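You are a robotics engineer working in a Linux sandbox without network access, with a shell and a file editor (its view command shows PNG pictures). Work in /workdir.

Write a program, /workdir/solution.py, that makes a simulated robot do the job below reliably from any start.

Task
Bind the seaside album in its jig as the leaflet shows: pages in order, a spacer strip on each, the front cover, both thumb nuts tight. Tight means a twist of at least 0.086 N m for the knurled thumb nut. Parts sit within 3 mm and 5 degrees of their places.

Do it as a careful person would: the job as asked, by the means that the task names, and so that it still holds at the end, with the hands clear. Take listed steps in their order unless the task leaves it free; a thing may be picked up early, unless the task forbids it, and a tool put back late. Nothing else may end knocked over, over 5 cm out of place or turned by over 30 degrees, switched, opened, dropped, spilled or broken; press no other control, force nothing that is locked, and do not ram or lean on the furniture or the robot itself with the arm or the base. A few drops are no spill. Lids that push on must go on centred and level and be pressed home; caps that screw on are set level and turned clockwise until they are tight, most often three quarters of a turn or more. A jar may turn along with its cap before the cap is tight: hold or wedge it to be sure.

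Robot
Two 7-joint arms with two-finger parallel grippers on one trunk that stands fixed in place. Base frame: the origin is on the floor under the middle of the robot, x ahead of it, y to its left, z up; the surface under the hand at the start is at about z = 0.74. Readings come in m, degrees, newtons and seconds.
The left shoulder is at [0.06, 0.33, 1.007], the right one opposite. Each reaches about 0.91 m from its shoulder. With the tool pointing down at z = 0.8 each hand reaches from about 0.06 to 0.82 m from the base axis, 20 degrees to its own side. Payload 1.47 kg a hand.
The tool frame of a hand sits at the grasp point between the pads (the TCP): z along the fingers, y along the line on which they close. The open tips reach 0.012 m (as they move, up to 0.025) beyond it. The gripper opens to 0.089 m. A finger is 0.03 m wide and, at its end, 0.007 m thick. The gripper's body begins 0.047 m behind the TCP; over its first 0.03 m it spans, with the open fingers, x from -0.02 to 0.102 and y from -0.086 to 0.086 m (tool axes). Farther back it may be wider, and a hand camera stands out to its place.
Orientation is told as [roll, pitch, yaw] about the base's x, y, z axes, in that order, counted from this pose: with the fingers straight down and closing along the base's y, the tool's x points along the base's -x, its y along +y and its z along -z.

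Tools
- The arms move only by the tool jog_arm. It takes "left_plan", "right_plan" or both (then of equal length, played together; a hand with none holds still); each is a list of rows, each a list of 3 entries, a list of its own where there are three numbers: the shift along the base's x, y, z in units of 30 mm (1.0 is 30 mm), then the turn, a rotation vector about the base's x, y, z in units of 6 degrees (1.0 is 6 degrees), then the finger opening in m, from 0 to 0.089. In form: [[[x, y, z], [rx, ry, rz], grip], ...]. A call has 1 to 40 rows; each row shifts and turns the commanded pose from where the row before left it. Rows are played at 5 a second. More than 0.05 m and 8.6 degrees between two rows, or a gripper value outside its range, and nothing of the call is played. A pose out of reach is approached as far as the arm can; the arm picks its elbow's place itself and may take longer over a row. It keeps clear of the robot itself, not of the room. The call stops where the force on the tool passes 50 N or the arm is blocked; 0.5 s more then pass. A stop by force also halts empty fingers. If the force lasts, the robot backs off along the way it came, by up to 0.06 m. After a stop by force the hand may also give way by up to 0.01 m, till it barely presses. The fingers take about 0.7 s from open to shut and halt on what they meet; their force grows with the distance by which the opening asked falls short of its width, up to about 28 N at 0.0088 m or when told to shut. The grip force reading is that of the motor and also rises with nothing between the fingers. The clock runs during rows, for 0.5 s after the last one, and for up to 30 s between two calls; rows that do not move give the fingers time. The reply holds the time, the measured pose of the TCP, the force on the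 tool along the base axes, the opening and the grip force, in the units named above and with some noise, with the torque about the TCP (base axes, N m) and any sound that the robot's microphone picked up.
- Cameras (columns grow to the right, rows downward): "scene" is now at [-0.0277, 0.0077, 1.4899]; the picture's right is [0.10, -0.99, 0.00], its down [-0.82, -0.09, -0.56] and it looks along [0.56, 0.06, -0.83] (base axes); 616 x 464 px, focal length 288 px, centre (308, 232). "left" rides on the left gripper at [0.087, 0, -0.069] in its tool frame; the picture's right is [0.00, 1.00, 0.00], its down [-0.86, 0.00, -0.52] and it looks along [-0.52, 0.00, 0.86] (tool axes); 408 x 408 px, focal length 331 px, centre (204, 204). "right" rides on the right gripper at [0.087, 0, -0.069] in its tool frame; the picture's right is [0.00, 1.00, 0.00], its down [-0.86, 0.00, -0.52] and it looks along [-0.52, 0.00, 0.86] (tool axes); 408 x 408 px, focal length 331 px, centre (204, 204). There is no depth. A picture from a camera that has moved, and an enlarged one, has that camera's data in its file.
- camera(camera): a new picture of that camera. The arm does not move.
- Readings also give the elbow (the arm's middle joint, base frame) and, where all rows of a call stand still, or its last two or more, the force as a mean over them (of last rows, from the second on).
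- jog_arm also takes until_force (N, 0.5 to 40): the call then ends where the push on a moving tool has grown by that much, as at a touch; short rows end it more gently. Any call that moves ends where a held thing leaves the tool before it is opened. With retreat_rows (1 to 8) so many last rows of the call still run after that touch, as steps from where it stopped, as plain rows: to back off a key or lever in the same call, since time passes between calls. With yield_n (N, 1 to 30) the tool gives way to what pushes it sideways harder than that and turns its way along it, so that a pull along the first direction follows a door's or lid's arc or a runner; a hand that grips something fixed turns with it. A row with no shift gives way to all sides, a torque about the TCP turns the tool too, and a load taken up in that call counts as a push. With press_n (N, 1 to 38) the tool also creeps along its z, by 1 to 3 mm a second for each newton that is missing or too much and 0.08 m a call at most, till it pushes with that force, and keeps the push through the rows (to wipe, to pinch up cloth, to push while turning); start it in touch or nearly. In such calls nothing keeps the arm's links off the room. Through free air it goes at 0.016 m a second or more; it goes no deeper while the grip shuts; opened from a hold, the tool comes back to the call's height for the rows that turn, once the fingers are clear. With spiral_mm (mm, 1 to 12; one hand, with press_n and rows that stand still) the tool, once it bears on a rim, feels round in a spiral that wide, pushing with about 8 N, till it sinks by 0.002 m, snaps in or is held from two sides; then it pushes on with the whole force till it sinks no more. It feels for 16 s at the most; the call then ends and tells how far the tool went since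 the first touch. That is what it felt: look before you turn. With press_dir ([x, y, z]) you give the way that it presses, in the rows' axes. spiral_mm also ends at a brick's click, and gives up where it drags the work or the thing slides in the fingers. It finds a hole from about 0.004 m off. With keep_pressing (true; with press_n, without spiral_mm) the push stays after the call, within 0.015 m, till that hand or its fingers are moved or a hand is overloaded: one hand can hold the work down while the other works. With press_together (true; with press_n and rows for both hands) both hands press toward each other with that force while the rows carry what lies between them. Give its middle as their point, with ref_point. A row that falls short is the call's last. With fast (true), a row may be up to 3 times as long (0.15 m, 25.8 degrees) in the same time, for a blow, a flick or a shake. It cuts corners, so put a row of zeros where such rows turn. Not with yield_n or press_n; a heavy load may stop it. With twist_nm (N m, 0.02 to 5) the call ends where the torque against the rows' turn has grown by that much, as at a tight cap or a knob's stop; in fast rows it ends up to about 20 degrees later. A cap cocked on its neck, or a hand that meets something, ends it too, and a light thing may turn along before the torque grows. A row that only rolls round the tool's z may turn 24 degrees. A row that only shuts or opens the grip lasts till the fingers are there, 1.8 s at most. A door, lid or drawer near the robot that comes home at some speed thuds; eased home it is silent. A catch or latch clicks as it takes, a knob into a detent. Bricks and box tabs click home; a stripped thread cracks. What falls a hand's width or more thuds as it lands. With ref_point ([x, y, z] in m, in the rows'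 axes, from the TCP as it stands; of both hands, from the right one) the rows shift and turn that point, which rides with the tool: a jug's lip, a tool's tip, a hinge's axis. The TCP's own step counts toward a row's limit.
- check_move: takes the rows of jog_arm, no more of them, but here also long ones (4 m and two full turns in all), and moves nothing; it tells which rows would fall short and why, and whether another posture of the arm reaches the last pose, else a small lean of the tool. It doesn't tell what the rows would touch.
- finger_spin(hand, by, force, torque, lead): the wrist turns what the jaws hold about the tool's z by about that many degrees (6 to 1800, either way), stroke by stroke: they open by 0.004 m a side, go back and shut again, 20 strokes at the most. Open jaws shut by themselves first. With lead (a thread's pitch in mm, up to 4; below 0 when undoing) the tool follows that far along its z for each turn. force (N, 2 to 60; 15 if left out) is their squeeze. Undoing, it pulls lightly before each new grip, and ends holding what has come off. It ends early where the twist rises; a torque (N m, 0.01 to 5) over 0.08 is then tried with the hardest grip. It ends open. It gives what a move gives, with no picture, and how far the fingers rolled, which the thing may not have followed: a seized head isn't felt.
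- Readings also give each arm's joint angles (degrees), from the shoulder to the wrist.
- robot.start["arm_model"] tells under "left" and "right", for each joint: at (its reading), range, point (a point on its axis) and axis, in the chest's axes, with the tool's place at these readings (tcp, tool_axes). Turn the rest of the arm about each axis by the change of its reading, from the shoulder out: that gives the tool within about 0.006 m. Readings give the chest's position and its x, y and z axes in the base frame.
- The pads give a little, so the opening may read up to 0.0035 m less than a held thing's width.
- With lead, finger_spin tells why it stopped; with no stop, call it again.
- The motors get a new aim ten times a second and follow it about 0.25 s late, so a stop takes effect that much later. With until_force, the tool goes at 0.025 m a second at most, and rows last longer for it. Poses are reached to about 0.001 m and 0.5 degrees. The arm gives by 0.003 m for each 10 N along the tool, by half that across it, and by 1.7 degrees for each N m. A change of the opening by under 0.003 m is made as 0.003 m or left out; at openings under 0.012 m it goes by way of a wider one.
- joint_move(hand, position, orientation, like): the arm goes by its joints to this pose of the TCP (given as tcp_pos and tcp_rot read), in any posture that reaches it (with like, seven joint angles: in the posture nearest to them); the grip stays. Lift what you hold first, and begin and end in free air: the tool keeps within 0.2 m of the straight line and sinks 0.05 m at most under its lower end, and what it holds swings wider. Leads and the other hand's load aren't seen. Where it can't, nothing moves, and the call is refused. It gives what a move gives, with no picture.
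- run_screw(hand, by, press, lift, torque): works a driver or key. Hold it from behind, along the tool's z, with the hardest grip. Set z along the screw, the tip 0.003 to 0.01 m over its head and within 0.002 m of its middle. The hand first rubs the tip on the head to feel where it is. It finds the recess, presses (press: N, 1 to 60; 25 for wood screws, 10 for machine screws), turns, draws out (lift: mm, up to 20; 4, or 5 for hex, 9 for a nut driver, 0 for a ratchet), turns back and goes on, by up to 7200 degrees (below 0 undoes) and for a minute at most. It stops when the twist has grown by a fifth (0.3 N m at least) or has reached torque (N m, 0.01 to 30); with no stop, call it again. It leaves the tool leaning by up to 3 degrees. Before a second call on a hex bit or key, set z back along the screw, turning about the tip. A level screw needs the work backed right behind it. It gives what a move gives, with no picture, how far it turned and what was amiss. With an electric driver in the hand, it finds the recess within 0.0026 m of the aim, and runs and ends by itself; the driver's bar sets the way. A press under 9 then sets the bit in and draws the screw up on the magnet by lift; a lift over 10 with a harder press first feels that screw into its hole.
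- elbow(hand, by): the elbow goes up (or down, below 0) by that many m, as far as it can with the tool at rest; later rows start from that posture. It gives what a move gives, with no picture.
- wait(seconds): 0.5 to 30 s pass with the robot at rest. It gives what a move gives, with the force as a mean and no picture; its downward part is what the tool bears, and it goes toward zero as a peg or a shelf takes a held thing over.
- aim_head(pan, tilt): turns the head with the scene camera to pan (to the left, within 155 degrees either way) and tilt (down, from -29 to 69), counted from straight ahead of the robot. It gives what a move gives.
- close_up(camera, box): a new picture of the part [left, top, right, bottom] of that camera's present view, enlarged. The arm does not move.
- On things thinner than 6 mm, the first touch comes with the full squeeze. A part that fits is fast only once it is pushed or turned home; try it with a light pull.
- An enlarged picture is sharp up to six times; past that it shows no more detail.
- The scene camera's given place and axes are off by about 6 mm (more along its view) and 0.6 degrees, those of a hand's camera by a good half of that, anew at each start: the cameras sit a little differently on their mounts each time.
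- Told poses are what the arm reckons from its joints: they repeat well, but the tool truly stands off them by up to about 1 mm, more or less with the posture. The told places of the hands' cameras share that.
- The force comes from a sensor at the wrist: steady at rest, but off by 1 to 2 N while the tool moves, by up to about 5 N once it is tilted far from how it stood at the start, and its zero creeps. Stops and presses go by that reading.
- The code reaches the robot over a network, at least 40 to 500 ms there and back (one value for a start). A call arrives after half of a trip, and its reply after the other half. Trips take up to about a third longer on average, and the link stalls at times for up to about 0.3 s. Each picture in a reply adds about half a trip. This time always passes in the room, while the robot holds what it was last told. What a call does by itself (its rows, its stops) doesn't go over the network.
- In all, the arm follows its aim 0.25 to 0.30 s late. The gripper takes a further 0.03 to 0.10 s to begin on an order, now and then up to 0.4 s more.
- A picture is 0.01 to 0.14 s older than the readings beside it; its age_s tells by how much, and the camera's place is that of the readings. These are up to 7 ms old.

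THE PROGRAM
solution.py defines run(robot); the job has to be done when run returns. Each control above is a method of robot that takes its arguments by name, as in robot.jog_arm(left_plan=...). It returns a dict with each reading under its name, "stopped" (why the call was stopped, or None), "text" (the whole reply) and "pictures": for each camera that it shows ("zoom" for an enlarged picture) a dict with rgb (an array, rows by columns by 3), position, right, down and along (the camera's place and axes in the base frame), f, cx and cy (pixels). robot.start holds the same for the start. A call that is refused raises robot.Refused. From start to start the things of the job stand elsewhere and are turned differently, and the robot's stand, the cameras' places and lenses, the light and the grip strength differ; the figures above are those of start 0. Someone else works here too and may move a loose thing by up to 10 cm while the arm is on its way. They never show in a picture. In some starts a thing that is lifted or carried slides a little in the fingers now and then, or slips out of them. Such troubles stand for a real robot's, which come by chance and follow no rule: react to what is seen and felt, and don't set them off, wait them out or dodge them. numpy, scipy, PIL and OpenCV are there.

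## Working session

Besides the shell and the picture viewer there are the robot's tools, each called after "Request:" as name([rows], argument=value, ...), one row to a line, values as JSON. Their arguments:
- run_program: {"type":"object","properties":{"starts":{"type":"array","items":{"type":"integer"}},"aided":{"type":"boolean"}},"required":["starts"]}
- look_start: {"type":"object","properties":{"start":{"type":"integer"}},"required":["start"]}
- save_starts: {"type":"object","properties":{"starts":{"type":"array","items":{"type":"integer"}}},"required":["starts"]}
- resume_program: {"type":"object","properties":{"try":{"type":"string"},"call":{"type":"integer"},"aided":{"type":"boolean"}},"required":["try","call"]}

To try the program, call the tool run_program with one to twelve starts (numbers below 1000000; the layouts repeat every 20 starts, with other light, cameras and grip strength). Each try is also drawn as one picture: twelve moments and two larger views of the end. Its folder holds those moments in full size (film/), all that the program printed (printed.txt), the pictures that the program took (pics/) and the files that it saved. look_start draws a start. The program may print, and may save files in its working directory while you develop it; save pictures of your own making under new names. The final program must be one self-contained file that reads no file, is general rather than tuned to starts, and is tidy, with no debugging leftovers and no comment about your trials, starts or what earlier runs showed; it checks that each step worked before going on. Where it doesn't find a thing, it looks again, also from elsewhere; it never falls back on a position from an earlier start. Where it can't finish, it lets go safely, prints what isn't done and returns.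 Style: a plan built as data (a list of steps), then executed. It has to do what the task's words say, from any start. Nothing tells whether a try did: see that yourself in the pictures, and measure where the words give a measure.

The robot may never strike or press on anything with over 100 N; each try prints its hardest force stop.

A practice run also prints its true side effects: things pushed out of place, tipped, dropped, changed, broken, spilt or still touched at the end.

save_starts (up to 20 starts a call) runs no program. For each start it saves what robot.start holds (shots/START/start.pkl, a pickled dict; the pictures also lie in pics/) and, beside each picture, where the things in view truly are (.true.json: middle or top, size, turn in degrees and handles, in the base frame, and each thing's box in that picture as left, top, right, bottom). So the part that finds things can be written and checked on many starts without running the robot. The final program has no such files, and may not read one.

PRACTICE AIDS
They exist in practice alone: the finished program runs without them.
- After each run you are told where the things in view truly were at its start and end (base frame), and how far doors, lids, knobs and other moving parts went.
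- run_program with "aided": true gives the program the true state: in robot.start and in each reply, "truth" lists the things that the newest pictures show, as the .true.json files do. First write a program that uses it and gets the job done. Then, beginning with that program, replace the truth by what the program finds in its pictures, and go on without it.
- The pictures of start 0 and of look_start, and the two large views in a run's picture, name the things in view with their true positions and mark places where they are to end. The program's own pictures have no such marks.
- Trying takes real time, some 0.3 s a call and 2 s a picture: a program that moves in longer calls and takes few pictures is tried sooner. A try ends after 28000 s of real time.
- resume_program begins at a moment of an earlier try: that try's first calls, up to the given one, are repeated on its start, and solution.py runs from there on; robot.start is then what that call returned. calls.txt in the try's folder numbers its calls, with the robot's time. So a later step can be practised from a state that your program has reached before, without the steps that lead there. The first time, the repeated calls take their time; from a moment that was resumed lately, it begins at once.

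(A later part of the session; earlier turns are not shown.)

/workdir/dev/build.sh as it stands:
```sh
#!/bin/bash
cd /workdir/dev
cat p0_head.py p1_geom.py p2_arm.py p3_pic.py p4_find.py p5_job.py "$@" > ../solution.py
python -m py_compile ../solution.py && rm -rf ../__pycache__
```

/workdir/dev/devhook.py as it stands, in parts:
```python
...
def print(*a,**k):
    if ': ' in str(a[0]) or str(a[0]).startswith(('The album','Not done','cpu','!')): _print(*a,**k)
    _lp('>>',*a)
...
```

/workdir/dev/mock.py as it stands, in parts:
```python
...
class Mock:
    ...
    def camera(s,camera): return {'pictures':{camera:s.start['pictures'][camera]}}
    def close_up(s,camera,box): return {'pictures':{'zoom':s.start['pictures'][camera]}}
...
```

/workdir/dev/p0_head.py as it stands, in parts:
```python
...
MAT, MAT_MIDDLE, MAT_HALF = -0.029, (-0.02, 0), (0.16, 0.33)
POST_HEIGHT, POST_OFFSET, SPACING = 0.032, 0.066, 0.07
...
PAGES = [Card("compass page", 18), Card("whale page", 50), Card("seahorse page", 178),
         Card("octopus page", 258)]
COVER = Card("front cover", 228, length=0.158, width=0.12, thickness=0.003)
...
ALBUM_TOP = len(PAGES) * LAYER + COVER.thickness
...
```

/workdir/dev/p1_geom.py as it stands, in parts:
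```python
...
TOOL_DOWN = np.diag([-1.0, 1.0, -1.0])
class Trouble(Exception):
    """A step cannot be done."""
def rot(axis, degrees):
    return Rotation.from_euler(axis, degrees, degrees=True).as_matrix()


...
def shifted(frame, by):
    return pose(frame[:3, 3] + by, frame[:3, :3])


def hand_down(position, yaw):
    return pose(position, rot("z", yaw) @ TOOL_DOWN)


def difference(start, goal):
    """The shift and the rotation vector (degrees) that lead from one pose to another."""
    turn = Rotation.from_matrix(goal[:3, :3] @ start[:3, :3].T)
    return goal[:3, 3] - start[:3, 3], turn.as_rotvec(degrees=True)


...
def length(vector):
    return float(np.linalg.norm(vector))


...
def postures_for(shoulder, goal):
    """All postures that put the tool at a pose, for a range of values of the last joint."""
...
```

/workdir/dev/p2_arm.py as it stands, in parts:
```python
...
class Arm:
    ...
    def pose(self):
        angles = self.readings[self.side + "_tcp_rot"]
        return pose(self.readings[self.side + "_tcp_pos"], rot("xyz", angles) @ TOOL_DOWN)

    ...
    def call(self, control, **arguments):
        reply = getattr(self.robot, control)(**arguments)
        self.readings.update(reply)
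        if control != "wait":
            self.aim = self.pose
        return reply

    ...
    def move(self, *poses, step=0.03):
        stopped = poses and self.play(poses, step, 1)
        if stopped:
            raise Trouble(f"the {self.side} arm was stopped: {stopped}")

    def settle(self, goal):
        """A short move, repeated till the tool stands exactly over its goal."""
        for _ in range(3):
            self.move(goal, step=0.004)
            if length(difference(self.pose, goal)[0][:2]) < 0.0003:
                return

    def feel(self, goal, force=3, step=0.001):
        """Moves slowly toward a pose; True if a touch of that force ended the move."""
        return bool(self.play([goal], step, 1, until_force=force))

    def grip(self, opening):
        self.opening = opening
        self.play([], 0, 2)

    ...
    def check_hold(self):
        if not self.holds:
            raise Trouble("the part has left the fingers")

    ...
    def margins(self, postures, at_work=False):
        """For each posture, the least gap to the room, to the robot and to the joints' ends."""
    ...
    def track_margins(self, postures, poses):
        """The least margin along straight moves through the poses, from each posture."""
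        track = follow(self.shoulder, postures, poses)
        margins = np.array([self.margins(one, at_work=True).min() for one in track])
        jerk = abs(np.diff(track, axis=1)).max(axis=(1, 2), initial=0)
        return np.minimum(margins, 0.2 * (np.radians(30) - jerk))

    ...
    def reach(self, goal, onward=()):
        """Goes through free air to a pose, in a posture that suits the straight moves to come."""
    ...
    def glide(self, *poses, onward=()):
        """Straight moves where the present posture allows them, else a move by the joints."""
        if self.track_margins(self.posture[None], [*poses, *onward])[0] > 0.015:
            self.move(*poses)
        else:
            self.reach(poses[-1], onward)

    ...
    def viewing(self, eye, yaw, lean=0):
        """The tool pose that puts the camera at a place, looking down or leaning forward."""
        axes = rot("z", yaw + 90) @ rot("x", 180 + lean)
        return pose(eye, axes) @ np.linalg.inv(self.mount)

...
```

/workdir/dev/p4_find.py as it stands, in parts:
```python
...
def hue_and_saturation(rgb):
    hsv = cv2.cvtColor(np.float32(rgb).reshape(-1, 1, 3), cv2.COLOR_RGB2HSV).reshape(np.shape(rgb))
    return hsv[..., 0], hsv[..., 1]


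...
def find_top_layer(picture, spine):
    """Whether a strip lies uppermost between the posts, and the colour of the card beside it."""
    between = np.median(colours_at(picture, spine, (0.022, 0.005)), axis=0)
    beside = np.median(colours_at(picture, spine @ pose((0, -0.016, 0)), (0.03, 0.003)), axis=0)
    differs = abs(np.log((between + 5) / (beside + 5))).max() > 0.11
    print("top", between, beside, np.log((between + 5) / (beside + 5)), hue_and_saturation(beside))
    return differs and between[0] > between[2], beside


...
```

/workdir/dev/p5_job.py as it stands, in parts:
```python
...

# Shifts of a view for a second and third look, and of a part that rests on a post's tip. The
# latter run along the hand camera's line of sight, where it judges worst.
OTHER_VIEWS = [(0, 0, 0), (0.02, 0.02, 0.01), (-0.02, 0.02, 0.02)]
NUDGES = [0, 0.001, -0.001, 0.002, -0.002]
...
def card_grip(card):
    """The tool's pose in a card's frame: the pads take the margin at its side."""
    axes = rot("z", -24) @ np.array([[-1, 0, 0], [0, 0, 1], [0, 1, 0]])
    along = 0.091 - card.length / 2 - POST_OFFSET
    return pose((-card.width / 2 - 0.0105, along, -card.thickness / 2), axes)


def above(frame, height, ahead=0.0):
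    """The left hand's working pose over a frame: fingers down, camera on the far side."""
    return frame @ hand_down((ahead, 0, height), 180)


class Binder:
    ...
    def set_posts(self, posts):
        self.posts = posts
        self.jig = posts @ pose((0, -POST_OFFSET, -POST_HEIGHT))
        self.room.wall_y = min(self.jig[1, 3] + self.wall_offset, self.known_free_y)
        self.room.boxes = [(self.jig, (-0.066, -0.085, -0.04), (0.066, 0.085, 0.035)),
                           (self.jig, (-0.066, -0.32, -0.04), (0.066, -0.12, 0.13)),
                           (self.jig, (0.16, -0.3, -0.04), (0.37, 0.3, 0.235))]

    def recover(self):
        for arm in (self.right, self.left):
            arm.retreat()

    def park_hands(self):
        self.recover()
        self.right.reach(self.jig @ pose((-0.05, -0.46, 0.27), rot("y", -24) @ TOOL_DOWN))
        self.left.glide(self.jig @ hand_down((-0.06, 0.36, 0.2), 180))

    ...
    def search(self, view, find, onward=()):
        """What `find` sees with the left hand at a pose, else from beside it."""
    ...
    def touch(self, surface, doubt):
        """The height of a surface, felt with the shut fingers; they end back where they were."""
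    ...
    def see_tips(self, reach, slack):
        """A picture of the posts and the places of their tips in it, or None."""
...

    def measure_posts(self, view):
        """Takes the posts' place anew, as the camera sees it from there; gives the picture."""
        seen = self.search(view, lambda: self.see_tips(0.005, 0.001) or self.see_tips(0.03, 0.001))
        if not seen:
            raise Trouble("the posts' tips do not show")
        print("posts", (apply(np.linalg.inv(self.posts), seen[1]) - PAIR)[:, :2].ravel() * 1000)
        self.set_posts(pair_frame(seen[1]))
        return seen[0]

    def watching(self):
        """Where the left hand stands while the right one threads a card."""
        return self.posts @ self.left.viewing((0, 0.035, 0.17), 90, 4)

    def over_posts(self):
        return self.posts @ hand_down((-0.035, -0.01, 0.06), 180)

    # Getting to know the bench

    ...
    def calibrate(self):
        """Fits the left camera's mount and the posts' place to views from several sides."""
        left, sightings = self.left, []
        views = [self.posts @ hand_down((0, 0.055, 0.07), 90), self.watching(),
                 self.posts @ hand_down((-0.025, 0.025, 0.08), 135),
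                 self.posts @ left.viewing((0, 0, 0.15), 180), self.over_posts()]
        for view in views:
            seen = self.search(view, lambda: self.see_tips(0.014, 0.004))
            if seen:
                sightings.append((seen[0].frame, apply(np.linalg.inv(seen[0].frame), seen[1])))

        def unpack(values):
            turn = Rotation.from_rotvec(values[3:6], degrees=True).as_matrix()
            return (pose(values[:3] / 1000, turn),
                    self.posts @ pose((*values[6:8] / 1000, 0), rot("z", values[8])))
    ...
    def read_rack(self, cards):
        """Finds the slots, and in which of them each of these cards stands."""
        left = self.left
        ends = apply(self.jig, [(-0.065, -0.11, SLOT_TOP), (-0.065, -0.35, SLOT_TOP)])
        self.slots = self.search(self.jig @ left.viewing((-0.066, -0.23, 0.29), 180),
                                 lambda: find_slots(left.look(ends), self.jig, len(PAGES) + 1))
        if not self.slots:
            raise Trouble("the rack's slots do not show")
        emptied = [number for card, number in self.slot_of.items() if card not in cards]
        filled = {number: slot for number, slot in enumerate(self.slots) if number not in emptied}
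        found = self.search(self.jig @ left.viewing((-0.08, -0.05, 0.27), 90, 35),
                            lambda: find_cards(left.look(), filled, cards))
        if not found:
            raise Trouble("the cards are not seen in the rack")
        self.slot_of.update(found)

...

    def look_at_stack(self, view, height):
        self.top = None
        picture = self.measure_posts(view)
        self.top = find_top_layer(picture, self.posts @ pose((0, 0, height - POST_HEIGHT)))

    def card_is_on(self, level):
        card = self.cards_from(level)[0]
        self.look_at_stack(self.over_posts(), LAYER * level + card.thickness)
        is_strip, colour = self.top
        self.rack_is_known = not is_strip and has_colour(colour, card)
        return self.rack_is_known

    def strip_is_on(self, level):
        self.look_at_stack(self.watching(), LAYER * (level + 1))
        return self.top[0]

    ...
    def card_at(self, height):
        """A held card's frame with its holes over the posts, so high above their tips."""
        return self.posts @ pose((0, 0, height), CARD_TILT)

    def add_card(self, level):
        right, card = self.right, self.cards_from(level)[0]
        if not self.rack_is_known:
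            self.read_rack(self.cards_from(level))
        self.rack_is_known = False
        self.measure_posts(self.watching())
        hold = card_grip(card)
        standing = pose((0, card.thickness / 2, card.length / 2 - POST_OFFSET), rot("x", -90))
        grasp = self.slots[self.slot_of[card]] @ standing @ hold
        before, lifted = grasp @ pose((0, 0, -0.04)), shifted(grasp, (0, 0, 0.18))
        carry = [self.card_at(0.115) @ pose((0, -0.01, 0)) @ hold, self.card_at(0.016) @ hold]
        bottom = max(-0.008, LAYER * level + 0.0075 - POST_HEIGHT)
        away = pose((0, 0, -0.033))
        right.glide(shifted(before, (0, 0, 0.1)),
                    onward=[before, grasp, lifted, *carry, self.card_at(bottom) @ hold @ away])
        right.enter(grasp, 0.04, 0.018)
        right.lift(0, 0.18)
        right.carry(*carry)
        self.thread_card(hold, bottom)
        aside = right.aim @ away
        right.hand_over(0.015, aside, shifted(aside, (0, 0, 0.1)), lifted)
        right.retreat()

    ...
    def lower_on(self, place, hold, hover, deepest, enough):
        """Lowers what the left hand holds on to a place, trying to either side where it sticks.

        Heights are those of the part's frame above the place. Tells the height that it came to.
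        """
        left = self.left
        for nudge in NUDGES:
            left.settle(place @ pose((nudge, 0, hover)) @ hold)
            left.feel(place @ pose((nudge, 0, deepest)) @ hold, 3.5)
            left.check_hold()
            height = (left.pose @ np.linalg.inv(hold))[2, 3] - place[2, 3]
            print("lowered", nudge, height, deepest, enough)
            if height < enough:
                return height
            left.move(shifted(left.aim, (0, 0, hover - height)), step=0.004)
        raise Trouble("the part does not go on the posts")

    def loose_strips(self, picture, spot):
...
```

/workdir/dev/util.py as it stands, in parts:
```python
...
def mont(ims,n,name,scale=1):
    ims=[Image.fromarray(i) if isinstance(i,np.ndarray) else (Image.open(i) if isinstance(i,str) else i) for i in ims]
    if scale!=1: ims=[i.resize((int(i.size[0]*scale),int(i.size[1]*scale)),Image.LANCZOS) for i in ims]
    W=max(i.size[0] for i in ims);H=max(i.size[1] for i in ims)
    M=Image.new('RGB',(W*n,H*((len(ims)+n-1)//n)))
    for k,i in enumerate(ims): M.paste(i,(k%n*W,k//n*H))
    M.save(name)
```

View /workdir/view/a.png

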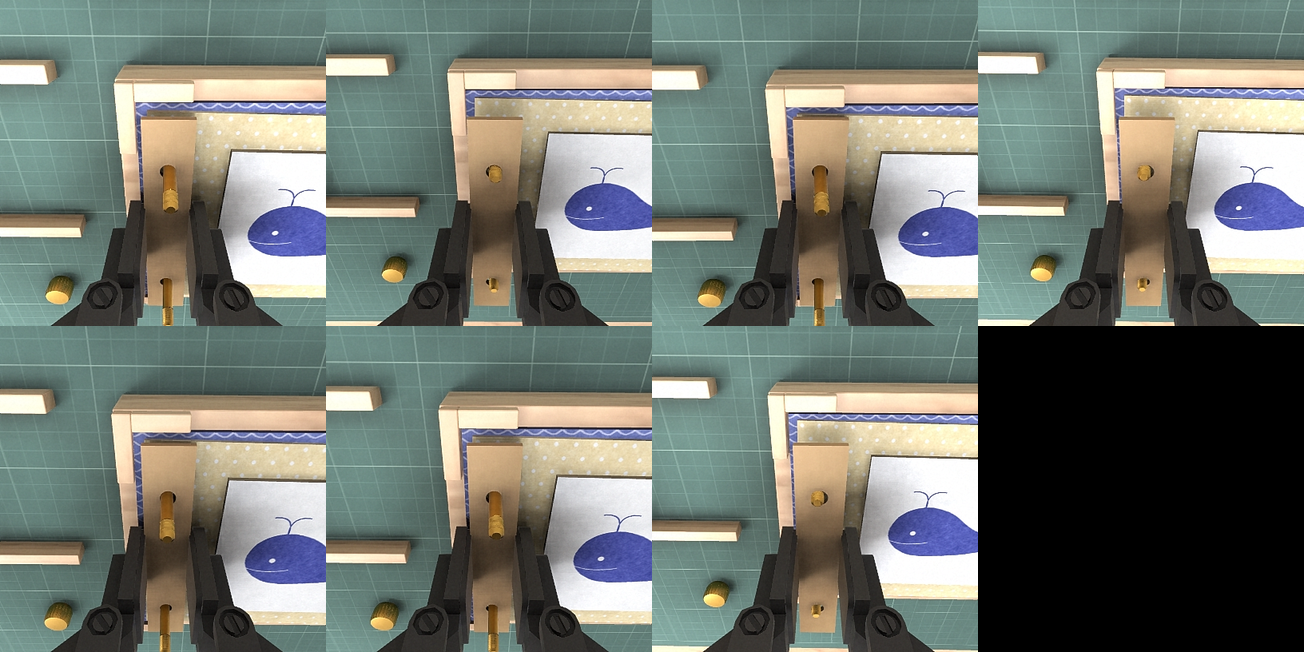

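```bash
cd /workdir/dev; python - <<'EOF'
import re
def sub(f,a,b):
    s=open(f).read(); assert s.count(a)==1,(f,a,s.count(a)); open(f,'w').write(s.replace(a,b))
sub('p2_arm.py','''    def grip(self, opening):''','''    def spiral(self):
        """Presses lightly and feels round till what the tool bears on sinks."""
        rows = [[[0, 0, 0], [0, 0, 0], self.opening]] * 5
        self.call("jog_arm", **{self.side + "_plan": rows}, press_n=5, spiral_mm=3)

    def grip(self, opening):''')
sub('p4_find.py','''    differs = abs(np.log((between + 5) / (beside + 5))).max() > 0.11
    print("top", between, beside, np.log((between + 5) / (beside + 5)), hue_and_saturation(beside))
''','''    differs = np.ptp(np.log((between + 5) / (beside + 5))) > 0.11
    print("top", between, beside, np.ptp(np.log((between + 5) / (beside + 5))), hue_and_saturation(beside))
''')
sub('p5_job.py','''    def park_hands(self):
        self.recover()
        self.right.reach(self.jig @ pose((-0.05, -0.46, 0.27), rot("y", -24) @ TOOL_DOWN))
''','''    def park_right_hand(self):
        place = self.jig @ pose((-0.05, -0.46, 0.27), rot("y", -24) @ TOOL_DOWN)
        if length(difference(self.right.pose, place)[0]) > 0.03:
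            self.right.reach(place)

    def park_hands(self):
        self.recover()
        self.park_right_hand()
''')
sub('p5_job.py','''        left = self.left
        ends = apply''','''        left = self.left
        self.park_right_hand()
        ends = apply''')
sub('p5_job.py','''    def measure_posts(self, view):
        """Takes the posts' place anew, as the camera sees it from there; gives the picture."""
        seen = self.search(view, lambda: self.see_tips(0.005, 0.001) or self.see_tips(0.03, 0.001))
''','''    def measure_posts(self):
        """Takes the posts' place anew and gives the picture that shows them."""
        seen = self.search(self.watching(),
                           lambda: self.see_tips(0.005, 0.001) or self.see_tips(0.03, 0.001))
''')
sub('p5_job.py','''    def over_posts(self):
        return self.posts @ hand_down((-0.035, -0.01, 0.06), 180)

''','')
sub('p5_job.py','''self.posts @ left.viewing((0, 0, 0.15), 180), self.over_posts()]''','''self.posts @ left.viewing((0, 0, 0.15), 180),
                 self.posts @ hand_down((-0.035, -0.01, 0.06), 180)]''')
sub('p5_job.py','''    def look_at_stack(self, view, height):
        self.top = None
        picture = self.measure_posts(view)''','''    def look_at_stack(self, height):
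        self.top = None
        picture = self.measure_posts()''')
sub('p5_job.py','self.look_at_stack(self.over_posts(), ','self.look_at_stack(')
sub('p5_job.py','self.look_at_stack(self.watching(), ','self.look_at_stack(')
sub('p5_job.py','self.measure_posts(self.watching())','self.measure_posts()')
sub('p5_job.py','''        """Lowers what the left hand holds on to a place, trying to either side where it sticks.

        Heights are those of the part's frame above the place. Tells the height that it came to.
        """
        left = self.left
        for nudge in NUDGES:
            left.settle(place @ pose((nudge, 0, hover)) @ hold)
            left.feel(place @ pose((nudge, 0, deepest)) @ hold, 3.5)
            left.check_hold()
            height = (left.pose @ np.linalg.inv(hold))[2, 3] - place[2, 3]
            print("lowered", nudge, height, deepest, enough)
            if height < enough:
                return height
            left.move(shifted(left.aim, (0, 0, hover - height)), step=0.004)
        raise Trouble("the part does not go on the posts")
''','''        """Lowers what the left hand holds on to a place, feeling round where it sticks.

        The heights are those of the part's frame above the place.
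        """
        left = self.left

        def is_down():
            left.check_hold()
            print("lowered", (left.pose @ np.linalg.inv(hold))[:3, 3] - place[:3, 3], deepest, enough)
            return (left.pose @ np.linalg.inv(hold))[2, 3] - place[2, 3] < enough

        left.settle(place @ pose((0, 0, hover)) @ hold)
        if not left.feel(place @ pose((0, 0, deepest)) @ hold, 3.5):
            raise Trouble("the part meets nothing")
        for _ in range(3):
            if not is_down():
                left.spiral()
        if not is_down():
            raise Trouble("the part does not go on the posts")
''')
sub('p5_job.py','''# Shifts of a view for a second and third look, and of a part that rests on a post's tip. The
# latter run along the hand camera's line of sight, where it judges worst.
''','''# Shifts of a view for a second and third look, and of a card that rests on a post.
''')
sub('p5_job.py','''        return self.rack_is_known

''','''        if card is COVER:
            spot = self.posts @ pose((0, 0, ALBUM_TOP - POST_HEIGHT))
            self.left.glide(above(spot, 0.07), onward=[above(spot, 0.02)])
            print("! cover", round(1000 * (self.touch(spot, 0.012) - spot[2, 3]), 1))
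        return self.rack_is_known

''')
EOF
./build.sh devhook.py
```

```text
(no output)
```

Request:
run_program(starts=[2012,2015,1026,2023])

```text
start 2012: the program ran to its end; ended at 477 s after 315 calls; force stops 0; side effects: none; picture: runs/021_start2012/film.png
truly, at the start (base frame, m): whale album page middle [0.55, -0.09, 0.825], turned 90.0 degrees; spacer strip middle [0.57, 0.27, 0.762], turned -90.0 degrees; seahorse album page middle [0.55, -0.002, 0.825], turned 90.0 degrees; spacer strip middle [0.57, 0.322, 0.762], turned -90.0 degrees; octopus album page middle [0.55, -0.134, 0.825], turned 90.0 degrees; spacer strip middle [0.57, 0.374, 0.762], turned -90.0 degrees; compass album page middle [0.55, -0.046, 0.825], turned 90.0 degrees; spacer strip middle [0.57, 0.426, 0.762], turned -90.0 degrees; album front cover middle [0.55, -0.181, 0.828], turned -3.0 degrees; knurled thumb nut middle [0.445, 0.29, 0.755], turned 90.0 degrees; knurled thumb nut middle [0.461, 0.381, 0.755], turned -115.0 degrees; album back cover middle [0.55, 0.13, 0.792], turned -90.0 degrees; album project board middle [0.53, 0.13, 0.76], turned -90.0 degrees
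truly, at the end (base frame, m): whale album page middle [0.55, 0.129, 0.78], turned -91.0 degrees; seahorse album page middle [0.551, 0.13, 0.785], turned -90.0 degrees; spacer strip middle [0.551, 0.196, 0.786], turned -90.0 degrees; octopus album page middle [0.55, 0.13, 0.79], turned -90.0 degrees; spacer strip middle [0.55, 0.195, 0.791], turned -90.0 degrees; compass album page middle [0.551, 0.129, 0.794], turned -89.0 degrees; spacer strip middle [0.551, 0.196, 0.796], turned -90.0 degrees; album front cover middle [0.552, 0.128, 0.805], turned -88.0 degrees; cotton cloth middle [0.698, 0.669, 0.759], its own corners [[0.769, 0.781, 0.755], [0.673, 0.745, 0.741], [0.564, 0.737, 0.741], [0.744, 0.563, 0.741]], 31% lying open; album back cover middle [0.55, 0.13, 0.792], turned -90.0 degrees; album project board middle [0.53, 0.13, 0.76], turned -90.0 degrees
the front cover: the posts' tips do not show
the front cover: the cards are not seen in the rack
the front cover: the posts' tips do not show
the front cover: the cards are not seen in the rack
the front cover: the posts' tips do not show
the front cover: the cards are not seen in the rack
the front cover: the posts' tips do not show
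Not done: the front cover, screwing on the far nut, screwing on the near nut, tightening the far nut, tightening the near nut, taking the hands away
cpu 16.6

start 2015: the program ran to its end; ended at 454 s after 299 calls; force stops 0; side effects: none; picture: runs/021_start2015/film.png
truly, at the start (base frame, m): whale album page middle [0.65, -0.19, 0.825], turned 90.0 degrees; spacer strip middle [0.67, 0.17, 0.762], turned -90.0 degrees; seahorse album page middle [0.65, -0.102, 0.825], turned 90.0 degrees; spacer strip middle [0.67, 0.222, 0.762], turned -90.0 degrees; octopus album page middle [0.65, -0.234, 0.825], turned 90.0 degrees; spacer strip middle [0.67, 0.274, 0.762], turned -90.0 degrees; compass album page middle [0.65, -0.146, 0.825], turned 90.0 degrees; spacer strip middle [0.67, 0.326, 0.762], turned -90.0 degrees; album front cover middle [0.65, -0.279, 0.828], turned 90.0 degrees; knurled thumb nut middle [0.559, 0.175, 0.755], turned -103.0 degrees; knurled thumb nut middle [0.545, 0.27, 0.755], turned 90.0 degrees; album back cover middle [0.65, 0.03, 0.792], turned -90.0 degrees; album project board middle [0.63, 0.03, 0.76], turned -90.0 degrees
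truly, at the end (base frame, m): whale album page middle [0.648, 0.03, 0.78], turned -91.0 degrees; spacer strip middle [0.651, 0.096, 0.781], turned -90.0 degrees; seahorse album page middle [0.65, 0.03, 0.785], turned -89.0 degrees; octopus album page middle [0.651, 0.03, 0.79], turned -89.0 degrees; spacer strip middle [0.651, 0.096, 0.791], turned -90.0 degrees; compass album page middle [0.652, 0.03, 0.794], turned -89.0 degrees; spacer strip middle [0.651, 0.095, 0.796], turned -90.0 degrees; album front cover middle [0.655, 0.026, 0.804], turned -85.0 degrees; cotton cloth middle [0.798, 0.569, 0.759], its own corners [[0.869, 0.681, 0.755], [0.773, 0.645, 0.741], [0.664, 0.637, 0.741], [0.844, 0.463, 0.741]], 31% lying open; album back cover middle [0.65, 0.03, 0.792], turned -90.0 degrees; album project board middle [0.63, 0.03, 0.76], turned -90.0 degrees
the front cover: the posts' tips do not show
the front cover: the cards are not seen in the rack
the front cover: the posts' tips do not show
the front cover: the cards are not seen in the rack
the front cover: the posts' tips do not show
the front cover: the cards are not seen in the rack
the front cover: the posts' tips do not show
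Not done: the front cover, screwing on the far nut, screwing on the near nut, tightening the far nut, tightening the near nut, taking the hands away
cpu 15.0

start 1026: the program ran to its end; ended at 844 s after 380 calls; force stops 0; side effects: none; picture: runs/021_start1026/film.png
truly, at the start (base frame, m): whale album page middle [0.4, -0.14, 0.825], turned 90.0 degrees; spacer strip middle [0.42, 0.22, 0.762], turned -90.0 degrees; seahorse album page middle [0.4, -0.052, 0.825], turned 90.0 degrees; spacer strip middle [0.42, 0.272, 0.762], turned -90.0 degrees; octopus album page middle [0.4, -0.184, 0.825], turned 90.0 degrees; spacer strip middle [0.42, 0.324, 0.762], turned -90.0 degrees; compass album page middle [0.4, -0.096, 0.825], turned 90.0 degrees; spacer strip middle [0.42, 0.376, 0.762], turned -90.0 degrees; album front cover middle [0.4, -0.231, 0.828], turned -3.0 degrees; knurled thumb nut middle [0.295, 0.24, 0.755], turned 90.0 degrees; knurled thumb nut middle [0.295, 0.32, 0.755], turned 90.0 degrees; album back cover middle [0.4, 0.08, 0.792], turned -90.0 degrees; album project board middle [0.38, 0.08, 0.76], turned -90.0 degrees; album leaflet middle [0.661, 0.046, 0.873], turned -88.0 degrees
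truly, at the end (base frame, m): whale album page middle [0.399, 0.08, 0.78], turned -91.0 degrees; spacer strip middle [0.401, 0.146, 0.781], turned -91.0 degrees; seahorse album page middle [0.4, 0.08, 0.785], turned -90.0 degrees; spacer strip middle [0.401, 0.147, 0.786], turned -90.0 degrees; octopus album page middle [0.401, 0.08, 0.79], turned -90.0 degrees; album front cover middle [0.401, 0.08, 0.799], turned -90.0 degrees; knurled thumb nut middle [0.435, 0.146, 0.807], turned 88.0 degrees; knurled thumb nut middle [0.365, 0.146, 0.807], turned 80.0 degrees; cotton cloth middle [0.548, 0.619, 0.759], its own corners [[0.619, 0.731, 0.755], [0.523, 0.695, 0.741], [0.414, 0.687, 0.741], [0.594, 0.513, 0.741]], 31% lying open; album back cover middle [0.4, 0.08, 0.792], turned -90.0 degrees; album project board middle [0.38, 0.08, 0.76], turned -90.0 degrees
! cover -0.6
! twist [0.01 0.01 0.01 0.01 0.01] [0.   0.07 0.03 0.02 0.11 0.17] 0.14
! twist [0.02 0.02 0.02 0.02 0.02] [0.   0.12 0.08 0.07 0.01 0.   0.14 0.18] 0.16
The album is bound; its nuts bore twists of 0.160 and 0.140 N m.
cpu 12.7

start 2023: the program ran to its end; ended at 624 s after 328 calls; force stops 0; side effects: none; picture: runs/021_start2023/film.png
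truly, at the start (base frame, m): whale album page middle [0.4, -0.24, 0.825], turned 90.0 degrees; spacer strip middle [0.42, 0.12, 0.762], turned -90.0 degrees; seahorse album page middle [0.4, -0.152, 0.825], turned 90.0 degrees; spacer strip middle [0.42, 0.172, 0.762], turned -90.0 degrees; octopus album page middle [0.4, -0.284, 0.825], turned 90.0 degrees; spacer strip middle [0.42, 0.224, 0.762], turned -90.0 degrees; compass album page middle [0.4, -0.196, 0.825], turned 90.0 degrees; spacer strip middle [0.42, 0.276, 0.762], turned -90.0 degrees; album front cover middle [0.4, -0.331, 0.828], turned -3.0 degrees; knurled thumb nut middle [0.295, 0.14, 0.755], turned 90.0 degrees; knurled thumb nut middle [0.295, 0.22, 0.755], turned 90.0 degrees; album back cover middle [0.4, -0.02, 0.792], turned -90.0 degrees; album leaflet middle [0.664, -0.019, 0.873], turned -91.0 degrees; album project board middle [0.38, -0.02, 0.76], turned -90.0 degrees
truly, at the end (base frame, m): whale album page middle [0.399, -0.02, 0.78], turned -91.0 degrees; spacer strip middle [0.4, 0.046, 0.781], turned -90.0 degrees; seahorse album page middle [0.4, -0.02, 0.785], turned -90.0 degrees; spacer strip middle [0.4, 0.046, 0.786], turned -89.0 degrees; octopus album page middle [0.401, -0.02, 0.79], turned -89.0 degrees; spacer strip middle [0.399, 0.047, 0.791], turned -90.0 degrees; compass album page middle [0.401, -0.02, 0.794], turned -89.0 degrees; spacer strip middle [0.4, 0.045, 0.796], turned -90.0 degrees; album front cover middle [0.406, -0.024, 0.804], turned -85.0 degrees; knurled thumb nut middle [0.295, 0.14, 0.755], turned 90.0 degrees; knurled thumb nut middle [0.295, 0.22, 0.755], turned 90.0 degrees; cotton cloth middle [0.548, 0.519, 0.759], its own corners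 [[0.62, 0.631, 0.755], [0.523, 0.595, 0.741], [0.414, 0.587, 0.741], [0.594, 0.413, 0.741]], 31% lying open; album back cover middle [0.4, -0.02, 0.792], turned -90.0 degrees; album project board middle [0.38, -0.02, 0.76], turned -90.0 degrees
the front cover: the posts' tips do not show
the front cover: the cards are not seen in the rack
the front cover: the posts' tips do not show
the front cover: the cards are not seen in the rack
the front cover: the posts' tips do not show
the front cover: the cards are not seen in the rack
the front cover: the posts' tips do not show
Not done: the front cover, screwing on the far nut, screwing on the near nut, tightening the far nut, tightening the near nut, taking the hands away
cpu 18.9
```

```bash
cd /workdir; grep -n "== the front cover" runs/021_start2015/log.txt | head -2; awk '/== the front cover/{c++} c==1' runs/021_start2015/log.txt | sed -E 's/ q=\[[^]]*\]//; s/, /,/g' | cut -c1-220 | head -50
```

```text
285:>> == the front cover
321:>> == the front cover
>> == the front cover
216 jog_a l t=355.6 p=[0.6502,0.1609,0.8732] r=[0.3,35.2,90.0] F=[-0.5,-0.1,0.3] T=[0.03,-0.01,0.04] w=0.0876 g=0.0   
217 close_up left [119,79,293,253]
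>> posts [0.251  0.1368 0.1718 0.07  ]
218 jog_a r t=357.9 p=[0.5622,-0.2821,0.9519] r=[-0.1,-23.9,-0.3] F=[-0.2,-0.4,0.5] T=[0.04,0.01,0.02] w=0.0147 g=0.0   
219 jog_a r t=358.9 p=[0.5622,-0.2818,0.9519] r=[-0.1,-23.9,-0.3] F=[-0.1,-0.4,0.5] T=[0.04,0.02,0.02] w=0.018 g=0.1   
220 jog_a r t=360.6 p=[0.562,-0.2822,0.8525] r=[-0.1,-23.9,-0.3] F=[0.2,-0.1,0.2] T=[0.01,0.04,0.01] w=0.018 g=0.0   
221 jog_a r t=364.3 p=[0.5794,-0.2825,0.8164] r=[-0.2,-23.9,-0.3] F=[0.1,-0.4,0.5] T=[0.04,0.05,0.03] w=0.018 g=0.1 {'until_force': 3.5}  
222 jog_a r t=365.7 p=[0.5793,-0.2814,0.8163] r=[0.1,-23.9,-0.3] F=[0.3,2.0,0.5] T=[0.13,0.05,0.1] w=0.0029 g=25.1   
223 jog_a r t=367.4 p=[0.579,-0.2816,0.8316] r=[0.0,-23.9,-0.3] F=[0.0,1.8,0.0] T=[0.08,0.09,0.06] w=0.0029 g=24.7 {'until_force': 15}  
224 jog_a r t=369.7 p=[0.5791,-0.2826,0.9965] r=[-0.2,-23.9,-0.3] F=[0.2,-0.3,-0.3] T=[0.01,0.08,0.01] w=0.0029 g=25.0   
225 jog_a r t=373.1 p=[0.5811,0.034,0.9377] r=[78.1,-5.4,-23.5] F=[0.3,-0.1,0.0] T=[-0.03,0.0,-0.01] w=0.0029 g=24.9   
226 jog_a r t=375.0 p=[0.5806,0.0427,0.8365] r=[78.0,-5.4,-23.5] F=[0.0,-0.3,0.0] T=[-0.03,0.0,-0.03] w=0.0029 g=24.5   
227 jog_a r t=376.1 p=[0.5805,0.0425,0.8366] r=[78.0,-5.4,-23.5] F=[0.0,-0.2,0.0] T=[-0.04,0.0,-0.05] w=0.0029 g=24.6   
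228 close_up left [92,45,321,274]
>> card [ 0.0013  0.0001 -0.0012] [ 0.0008 -0.1232 -0.5278] to posts [ 0.0012 -0.0001  0.0147] [-13.1421  -0.1324  -0.3909]
229 jog_a r t=377.8 p=[0.5791,0.0417,0.8301] r=[78.0,-5.4,-23.0] F=[0.2,-0.3,0.0] T=[-0.03,-0.01,0.0] w=0.0029 g=25.0   
230 close_up left [98,53,316,271]
>> card [ 0.0001 -0.0001 -0.0002] [-0.0002  0.0137  0.0586] to posts [-0.0006 -0.0003  0.008 ] [-13.1415  -0.1829   0.1669]
231 jog_a r t=379.1 p=[0.5794,0.0431,0.8268] r=[78.0,-5.4,-23.0] F=[0.2,-0.1,0.3] T=[-0.07,0.02,-0.02] w=0.0029 g=25.2   
232 jog_a r t=380.2 p=[0.5804,0.042,0.8279] r=[78.0,-5.4,-23.0] F=[0.1,0.2,-0.1] T=[-0.02,-0.01,-0.05] w=0.0029 g=24.8   
233 jog_a r t=381.3 p=[0.5793,0.0422,0.8265] r=[78.0,-5.4,-23.0] F=[0.2,-0.2,-0.1] T=[-0.01,-0.01,-0.01] w=0.0029 g=24.8   
234 jog_a r t=384.0 p=[0.579,0.0424,0.8179] r=[78.0,-5.4,-23.0] F=[0.1,-0.2,-0.1] T=[-0.02,-0.02,-0.03] w=0.0029 g=24.9 {'until_force': 3}  
235 jog_a r t=385.2 p=[0.5787,0.0423,0.8174] r=[77.9,-5.1,-23.0] F=[0.2,-0.1,0.2] T=[-0.03,-0.03,-0.01] w=0.0147 g=0.0   
236 jog_a r t=387.3 p=[0.5655,0.0128,0.8255] r=[77.9,-5.1,-23.0] F=[0.4,-0.1,0.2] T=[-0.01,-0.03,-0.01] w=0.0147 g=0.1   
237 jog_a r t=391.2 p=[0.5796,-0.2818,0.9957] r=[-0.3,-23.7,-0.1] F=[0.2,-0.2,0.4] T=[0.0,0.06,0.02] w=0.0147 g=0.1   
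238 jog_a l t=392.2 p=[0.6513,0.1599,0.8732] r=[0.3,35.2,90.0] F=[-0.1,-0.6,0.0] T=[0.04,0.01,0.0] w=0.0876 g=0.0   
239 close_up left [121,81,295,255]
240 close_up left [73,33,342,302]
241 jog_a l t=394.1 p=[0.671,0.1815,0.8847] r=[0.3,35.3,90.0] F=[0.0,-0.8,-0.1] T=[0.06,0.04,0.0] w=0.0876 g=0.1   
242 close_up left [162,53,323,214]
243 close_up left [119,11,366,258]
244 jog_a l t=396.1 p=[0.6309,0.1802,0.893] r=[0.3,35.2,90.0] F=[-0.1,-0.5,-0.1] T=[0.02,0.03,0.01] w=0.0876 g=0.1   
245 close_up left [95,62,250,217]
246 close_up left [54,21,292,259]
>> the front cover: the posts' tips do not show
```

```bash
cd /workdir/dev; python -c "
from util import *
import glob,re
ims=[]
for s in (2015,2012,2023):
    d=f'/workdir/runs/021_start{s}/'
    L=open(d+'log.txt').read().split('== the front cover')[1]
    n=[int(x) for x in re.findall(r'^(\d+) close_up',L,re.M)]
    print(s,n)
    ims+=[d+f'p{n[k]:03d}.png' for k in (2,3,4)]
mont(ims,3,'/workdir/view/a.png',1)
"
```

```text
2015 [217, 228, 230, 239, 240, 242, 243, 245, 246]
2012 [231, 242, 244, 252, 253, 255, 256, 258, 259]
2023 [239, 250, 252, 261, 262, 264, 265, 267, 268]
```

View /workdir/view/a.png

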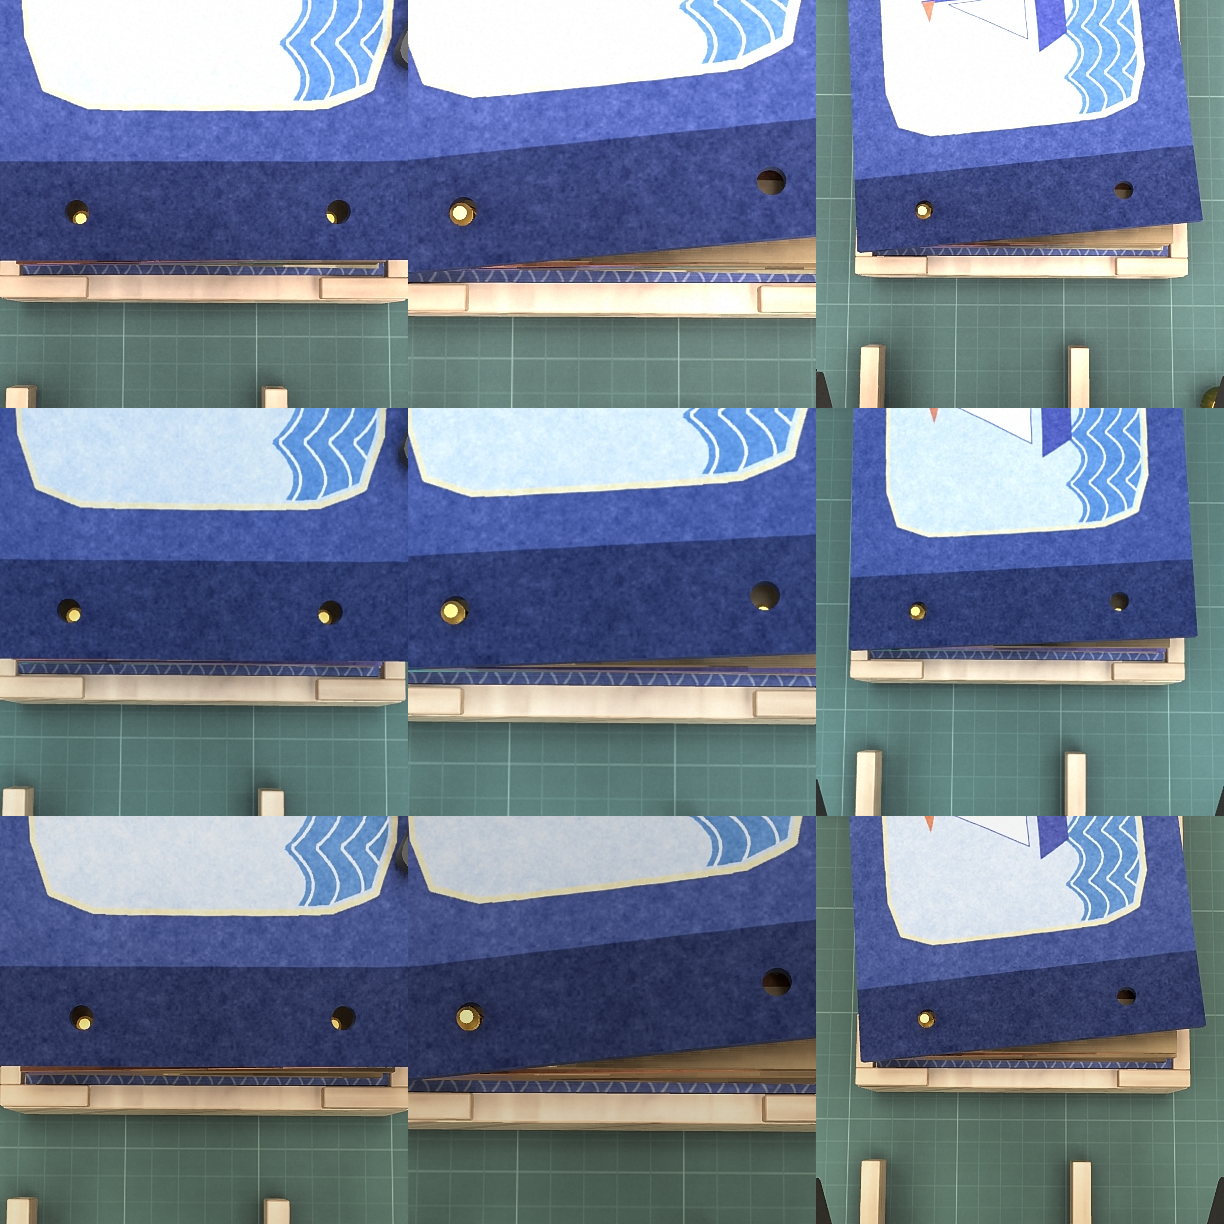

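```bash
cd /workdir/dev; grep -n -A48 "def add_card" old/p5_job.py | cut -c1-150; cat t8.py
```

```text
149:    def add_card(self, level):
150-        right = self.right
151-        card = [*self.order, COVER][level]
152-        hold = card_grip(card)
153-        standing = pose((0, card.thickness / 2, card.length / 2 - POST_OFFSET), rot("x", -90))
154-        grasp = self.slots[card] @ standing @ hold
155-        before, lifted = grasp @ pose((0, 0, -0.04)), shifted(grasp, (0, 0, 0.18))
156-        high = self.card_at(0.115) @ pose((0, -0.01, 0))
157-        bottom = max(-0.008, LAYER * level + 0.0075 - POST_HEIGHT)
158-        carry = [lifted, high @ hold, self.card_at(0.04) @ hold, self.card_at(0.016) @ hold]
159-        away = -0.04 * self.posts[:3, 0]
160-        self.measure_posts(self.watching())
161-        right.glide(shifted(before, (0, 0, 0.1)),
162-                    onward=[before, grasp, *carry, shifted(self.card_at(bottom) @ hold, away)])
163-        right.grip(0.018)
164-        right.move(before)
165-        if right.feel(grasp, 4, 0.005):
166-            raise Trouble(f"the fingers do not go round the {card.name}")
167-        if right.grip(0) < 0.001:
168-            raise Trouble(f"the {card.name} is not in its slot")
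169-        print(card.name, "grip force", right.force)
170-        if right.feel(shifted(right.aim, (0, 0, 0.03)), 15, 0.005):
171-            raise Trouble(f"the {card.name} sticks in its slot")
172-        right.move(*carry, step=0.025)
173-        for attempt in range(4):
174-            for height in (0.016, 0.008):
175-                if attempt or height < 0.016:
176-                    right.move(self.card_at(height) @ hold, step=0.005)
177-                hold = self.measure_card(right.pose @ np.linalg.inv(hold), right.pose)
178-            right.move(self.card_at(0.005) @ hold, step=0.002)
179-            if not right.feel(self.card_at(bottom) @ hold, 3):
180-                break
181-        else:
182-            raise Trouble(f"the {card.name} does not go on the posts")
183-        self.left.look(apply(self.posts, PAIR), 0.012)
184-        if right.grip(0.015) < 0.012:
185-            raise Trouble("the fingers do not open")
186-        right.move(shifted(right.aim, away), step=0.004)
187-        right.move(shifted(right.aim, (0, 0, 0.1)), lifted)
188-        self.measure_posts(self.over_posts())
189-
190-    def measure_card(self, expected, tool):
191-        picture = self.left.look(apply(expected, PAIR), 0.02)
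192-        pairs = find_pairs(picture, expected, (SPACING / 2 + 0.02, 0.02), HOLE_RADIUS, 0.004)
193-        if not pairs:
194-            raise Trouble("the card's holes do not show")
195-        seen = pair_frame(at_true_range(picture, pairs[0]), expected[:3, 2])
196-        print("card", *difference(expected, seen), "to posts", *difference(self.posts, seen))
197-        return np.linalg.inv(seen) @ tool
exec(open('t6.py').read().split('for i in (13')[0])
for J in [(x,y) for x in (.4,.45,.55,.65) for y in (-.07,.03,.08,.13)]:
    m=Mock(S,13); b=Binder(m); b.wall_offset=-.64; b.known_free_y=0; b.set_posts(pose((J[0],J[1]+.066,.81))); L,R=b.left,b.right
    b.park_hands(); L.glide(b.watching()); row=[]
    for k in range(5):
        card=PAGES[0]; hold=card_grip(card); standing = pose((0, card.thickness / 2, card.length / 2 - POST_OFFSET), rot("x", -90))
        grasp=b.jig@pose((0,-.134-.044*k,MAT))@standing@hold
        before, lifted = grasp @ pose((0, 0, -0.04)), shifted(grasp, (0, 0, 0.18))
        carry = [b.card_at(0.115) @ pose((0, -0.01, 0)) @ hold, b.card_at(0.016) @ hold]
        end=b.card_at(-.008) @ hold; onward=[before, grasp, lifted, *carry, end,end@pose((0,0,-.033))]; goal=shifted(before, (0, 0, 0.1))
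        P=postures_for(R.shoulder,goal); Q=P[R.margins(P,True)>.005]; tm=R.track_margins(Q,onward); row.append(f'{(tm>.005).sum():3d} {tm.max():.3f}')
    print(J,' | '.join(row))
```

```bash
cd /workdir/dev; cat > t8.py <<'EOF'
exec(open('t6.py').read().split('for i in (13')[0])
for away in ((-.0134,-.029,.007),(-.019,-.013,0),(-.023,-.016,0),(-.03,-.02,0)):
  print(away)
  for J in [(.4,y) for y in (-.02,.03,.08)]+[(.45,.08),(.5,-.07),(.55,.13),(.65,.03)]:
    m=Mock(S,13); b=Binder(m); b.wall_offset=-.64; b.known_free_y=0; b.set_posts(pose((J[0],J[1]+.066,.81))); L,R=b.left,b.right
    b.park_hands(); L.glide(b.watching()); row=[]
    for k in range(5):
        card=COVER if k==4 else PAGES[0]; hold=card_grip(card); standing = pose((0, card.thickness / 2, card.length / 2 - POST_OFFSET), rot("x", -90))
        grasp=b.jig@pose((0,-.134-.044*k,MAT))@standing@hold
        before, lifted = grasp @ pose((0, 0, -0.04)), shifted(grasp, (0, 0, 0.18))
        carry = [b.card_at(0.115) @ pose((0, -0.01, 0)) @ hold, b.card_at(0.016) @ hold]
        end=b.card_at(-.008) @ hold; onward=[before, grasp, lifted, *carry, end,shifted(end,away)]; goal=shifted(before, (0, 0, 0.1))
        P=postures_for(R.shoulder,goal); Q=P[R.margins(P,True)>.005]; tm=R.track_margins(Q,onward); row.append(f'{(tm>.005).sum():3d} {tm.max():.3f}')
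    print(J,' | '.join(row))
EOF
cat t6.py | head -8; python t8.py
```

```text
exec(open('t5.py').read().split('rng=')[0])
def parts(arm,postures):
    centres = ball_centres(arm.shoulder, postures); first, second = BALL_PAIRS
    own = np.linalg.norm(centres[:, first] - centres[:, second], axis=2)-BALL_RADIUS[first] - BALL_RADIUS[second]
    theirs = ball_centres(arm.other.shoulder, arm.other.posture[None])[0]
    o=np.linalg.norm(centres[:,:,None]-theirs,axis=3)-BALL_RADIUS[:,None]-BALL_RADIUS
    ends = 0.4 * np.minimum(postures - JOINT_LOW, JOINT_HIGH - postures); g=arm.room.gaps(centres,True)
    return {k:(float(round(v.min(),3)),*(int(a) for a in np.unravel_index(v.argmin(),v.shape))) for k,v in dict(own=own,other=o,ends=ends,room=g).items()}
(-0.0134, -0.029, 0.007)
(0.4, -0.02)  18 0.037 |  23 0.037 |  24 0.037 |  16 0.037 |  11 0.035
(0.4, 0.03)  13 0.037 |  17 0.037 |  24 0.037 |  34 0.037 |  30 0.035
(0.4, 0.08)   1 0.037 |   6 0.037 |  12 0.037 |  20 0.037 |  26 0.031
(0.45, 0.08)   9 0.037 |  32 0.037 |  25 0.037 |  21 0.037 |  25 0.040
(0.5, -0.07)  37 0.037 |  38 0.037 |  43 0.037 |  48 0.037 |  53 0.040
(0.55, 0.13)   6 0.026 |   9 0.024 |  15 0.023 |  22 0.037 |  28 0.040
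(0.65, 0.03)  20 0.037 |  24 0.037 |  32 0.037 |  30 0.037 |  37 0.040
(-0.019, -0.013, 0)
(0.4, -0.02)  18 0.037 |  23 0.037 |  24 0.037 |  16 0.037 |  15 0.035
(0.4, 0.03)  13 0.037 |  17 0.037 |  24 0.037 |  34 0.037 |  30 0.033
(0.4, 0.08)   1 0.037 |   6 0.037 |  12 0.037 |  15 0.037 |  17 0.027
(0.45, 0.08)   9 0.037 |  32 0.037 |  25 0.037 |  21 0.037 |  25 0.035
(0.5, -0.07)  37 0.037 |  38 0.037 |  43 0.037 |  48 0.037 |  53 0.040
(0.55, 0.13)   6 0.026 |   9 0.024 |  15 0.023 |  22 0.037 |  28 0.040
(0.65, 0.03)  20 0.037 |  24 0.037 |  32 0.037 |  30 0.037 |  37 0.040
(-0.023, -0.016, 0)
(0.4, -0.02)  18 0.037 |  23 0.037 |  24 0.037 |  16 0.037 |  15 0.035
(0.4, 0.03)  13 0.037 |  17 0.037 |  24 0.037 |  34 0.037 |  30 0.033
(0.4, 0.08)   1 0.037 |   6 0.037 |  12 0.037 |  15 0.037 |  16 0.027
(0.45, 0.08)   9 0.037 |  32 0.037 |  25 0.037 |  21 0.037 |  25 0.035
(0.5, -0.07)  37 0.037 |  38 0.037 |  43 0.037 |  48 0.037 |  53 0.040
(0.55, 0.13)   6 0.026 |   9 0.024 |  15 0.023 |  22 0.037 |  28 0.040
(0.65, 0.03)  20 0.037 |  24 0.037 |  32 0.037 |  30 0.037 |  37 0.040
(-0.03, -0.02, 0)
(0.4, -0.02)  18 0.037 |  23 0.037 |  24 0.037 |  16 0.037 |  11 0.035
(0.4, 0.03)  13 0.037 |  17 0.037 |  24 0.037 |  34 0.037 |  30 0.033
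(0.4, 0.08)   1 0.037 |   6 0.037 |  10 0.037 |  14 0.037 |  16 0.023
(0.45, 0.08)   9 0.037 |  32 0.037 |  25 0.037 |  20 0.037 |  25 0.034
(0.5, -0.07)  37 0.037 |  38 0.037 |  43 0.037 |  48 0.037 |  53 0.040
(0.55, 0.13)   6 0.026 |   9 0.024 |  15 0.023 |  22 0.037 |  28 0.040
(0.65, 0.03)  20 0.037 |  24 0.037 |  32 0.037 |  30 0.037 |  37 0.040
```

```bash
cd /workdir/dev; cat > e8.py <<'EOF'

def resumed(robot):
    s=dict(robot.start)
    s['pictures']={k:robot.camera(camera=k)['pictures'][k] for k in ('left','right')}
    if 'arm_model' not in s: s['arm_model']={'left':{'point':[[.06,.33,0]]},'right':{'point':[[.06,-.33,0]]}}
    robot.start=s
    return Binder(robot)
def run(robot):
    job=resumed(robot); R=job.right; R.opening=0
    def look():
        robot.close_up(camera='left',box=[90,40,340,290]); robot.camera(camera='right')
    look()
    R.grip(0.015); look()
    for k in range(3):
        R.move(shifted(R.aim,np.array([-.025,-.016,0])/3),step=0.006); look()
    R.move(shifted(R.aim,(0,0,.1))); look()
EOF
./build.sh e8.py devhook.py
```

```text
(no output)
```

Request:
resume_program(try="021_start2015", call=234)

```text
start 2015: the program ran to its end; ended at 395 s after 19 calls; force stops 0; side effects: none; picture: runs/022_start2015/film.png
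truly, at the start (base frame, m): whale album page middle [0.65, -0.19, 0.825], turned 90.0 degrees; spacer strip middle [0.67, 0.17, 0.762], turned -90.0 degrees; seahorse album page middle [0.65, -0.102, 0.825], turned 90.0 degrees; spacer strip middle [0.67, 0.222, 0.762], turned -90.0 degrees; octopus album page middle [0.65, -0.234, 0.825], turned 90.0 degrees; spacer strip middle [0.67, 0.274, 0.762], turned -90.0 degrees; compass album page middle [0.65, -0.146, 0.825], turned 90.0 degrees; spacer strip middle [0.67, 0.326, 0.762], turned -90.0 degrees; album front cover middle [0.65, -0.279, 0.828], turned 90.0 degrees; knurled thumb nut middle [0.559, 0.175, 0.755], turned -103.0 degrees; knurled thumb nut middle [0.545, 0.27, 0.755], turned 90.0 degrees; album back cover middle [0.65, 0.03, 0.792], turned -90.0 degrees; album project board middle [0.63, 0.03, 0.76], turned -90.0 degrees
truly, at the end (base frame, m): whale album page middle [0.648, 0.03, 0.78], turned -91.0 degrees; seahorse album page middle [0.65, 0.03, 0.785], turned -89.0 degrees; spacer strip middle [0.651, 0.095, 0.786], turned -90.0 degrees; octopus album page middle [0.651, 0.03, 0.79], turned -89.0 degrees; spacer strip middle [0.651, 0.096, 0.791], turned -90.0 degrees; compass album page middle [0.652, 0.03, 0.794], turned -89.0 degrees; spacer strip middle [0.651, 0.095, 0.796], turned -90.0 degrees; album front cover middle [0.65, 0.029, 0.798], turned -90.0 degrees; knurled thumb nut middle [0.559, 0.175, 0.755], turned -103.0 degrees; album back cover middle [0.65, 0.03, 0.792], turned -90.0 degrees; album project board middle [0.63, 0.03, 0.76], turned -90.0 degrees; album leaflet middle [0.912, 0.034, 0.873], turned -90.0 degrees; cotton cloth middle [0.798, 0.569, 0.759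], its own corners [[0.869, 0.681, 0.755], [0.773, 0.645, 0.741], [0.664, 0.637, 0.741], [0.844, 0.463, 0.741]], 31% lying open
cpu 1.5
```

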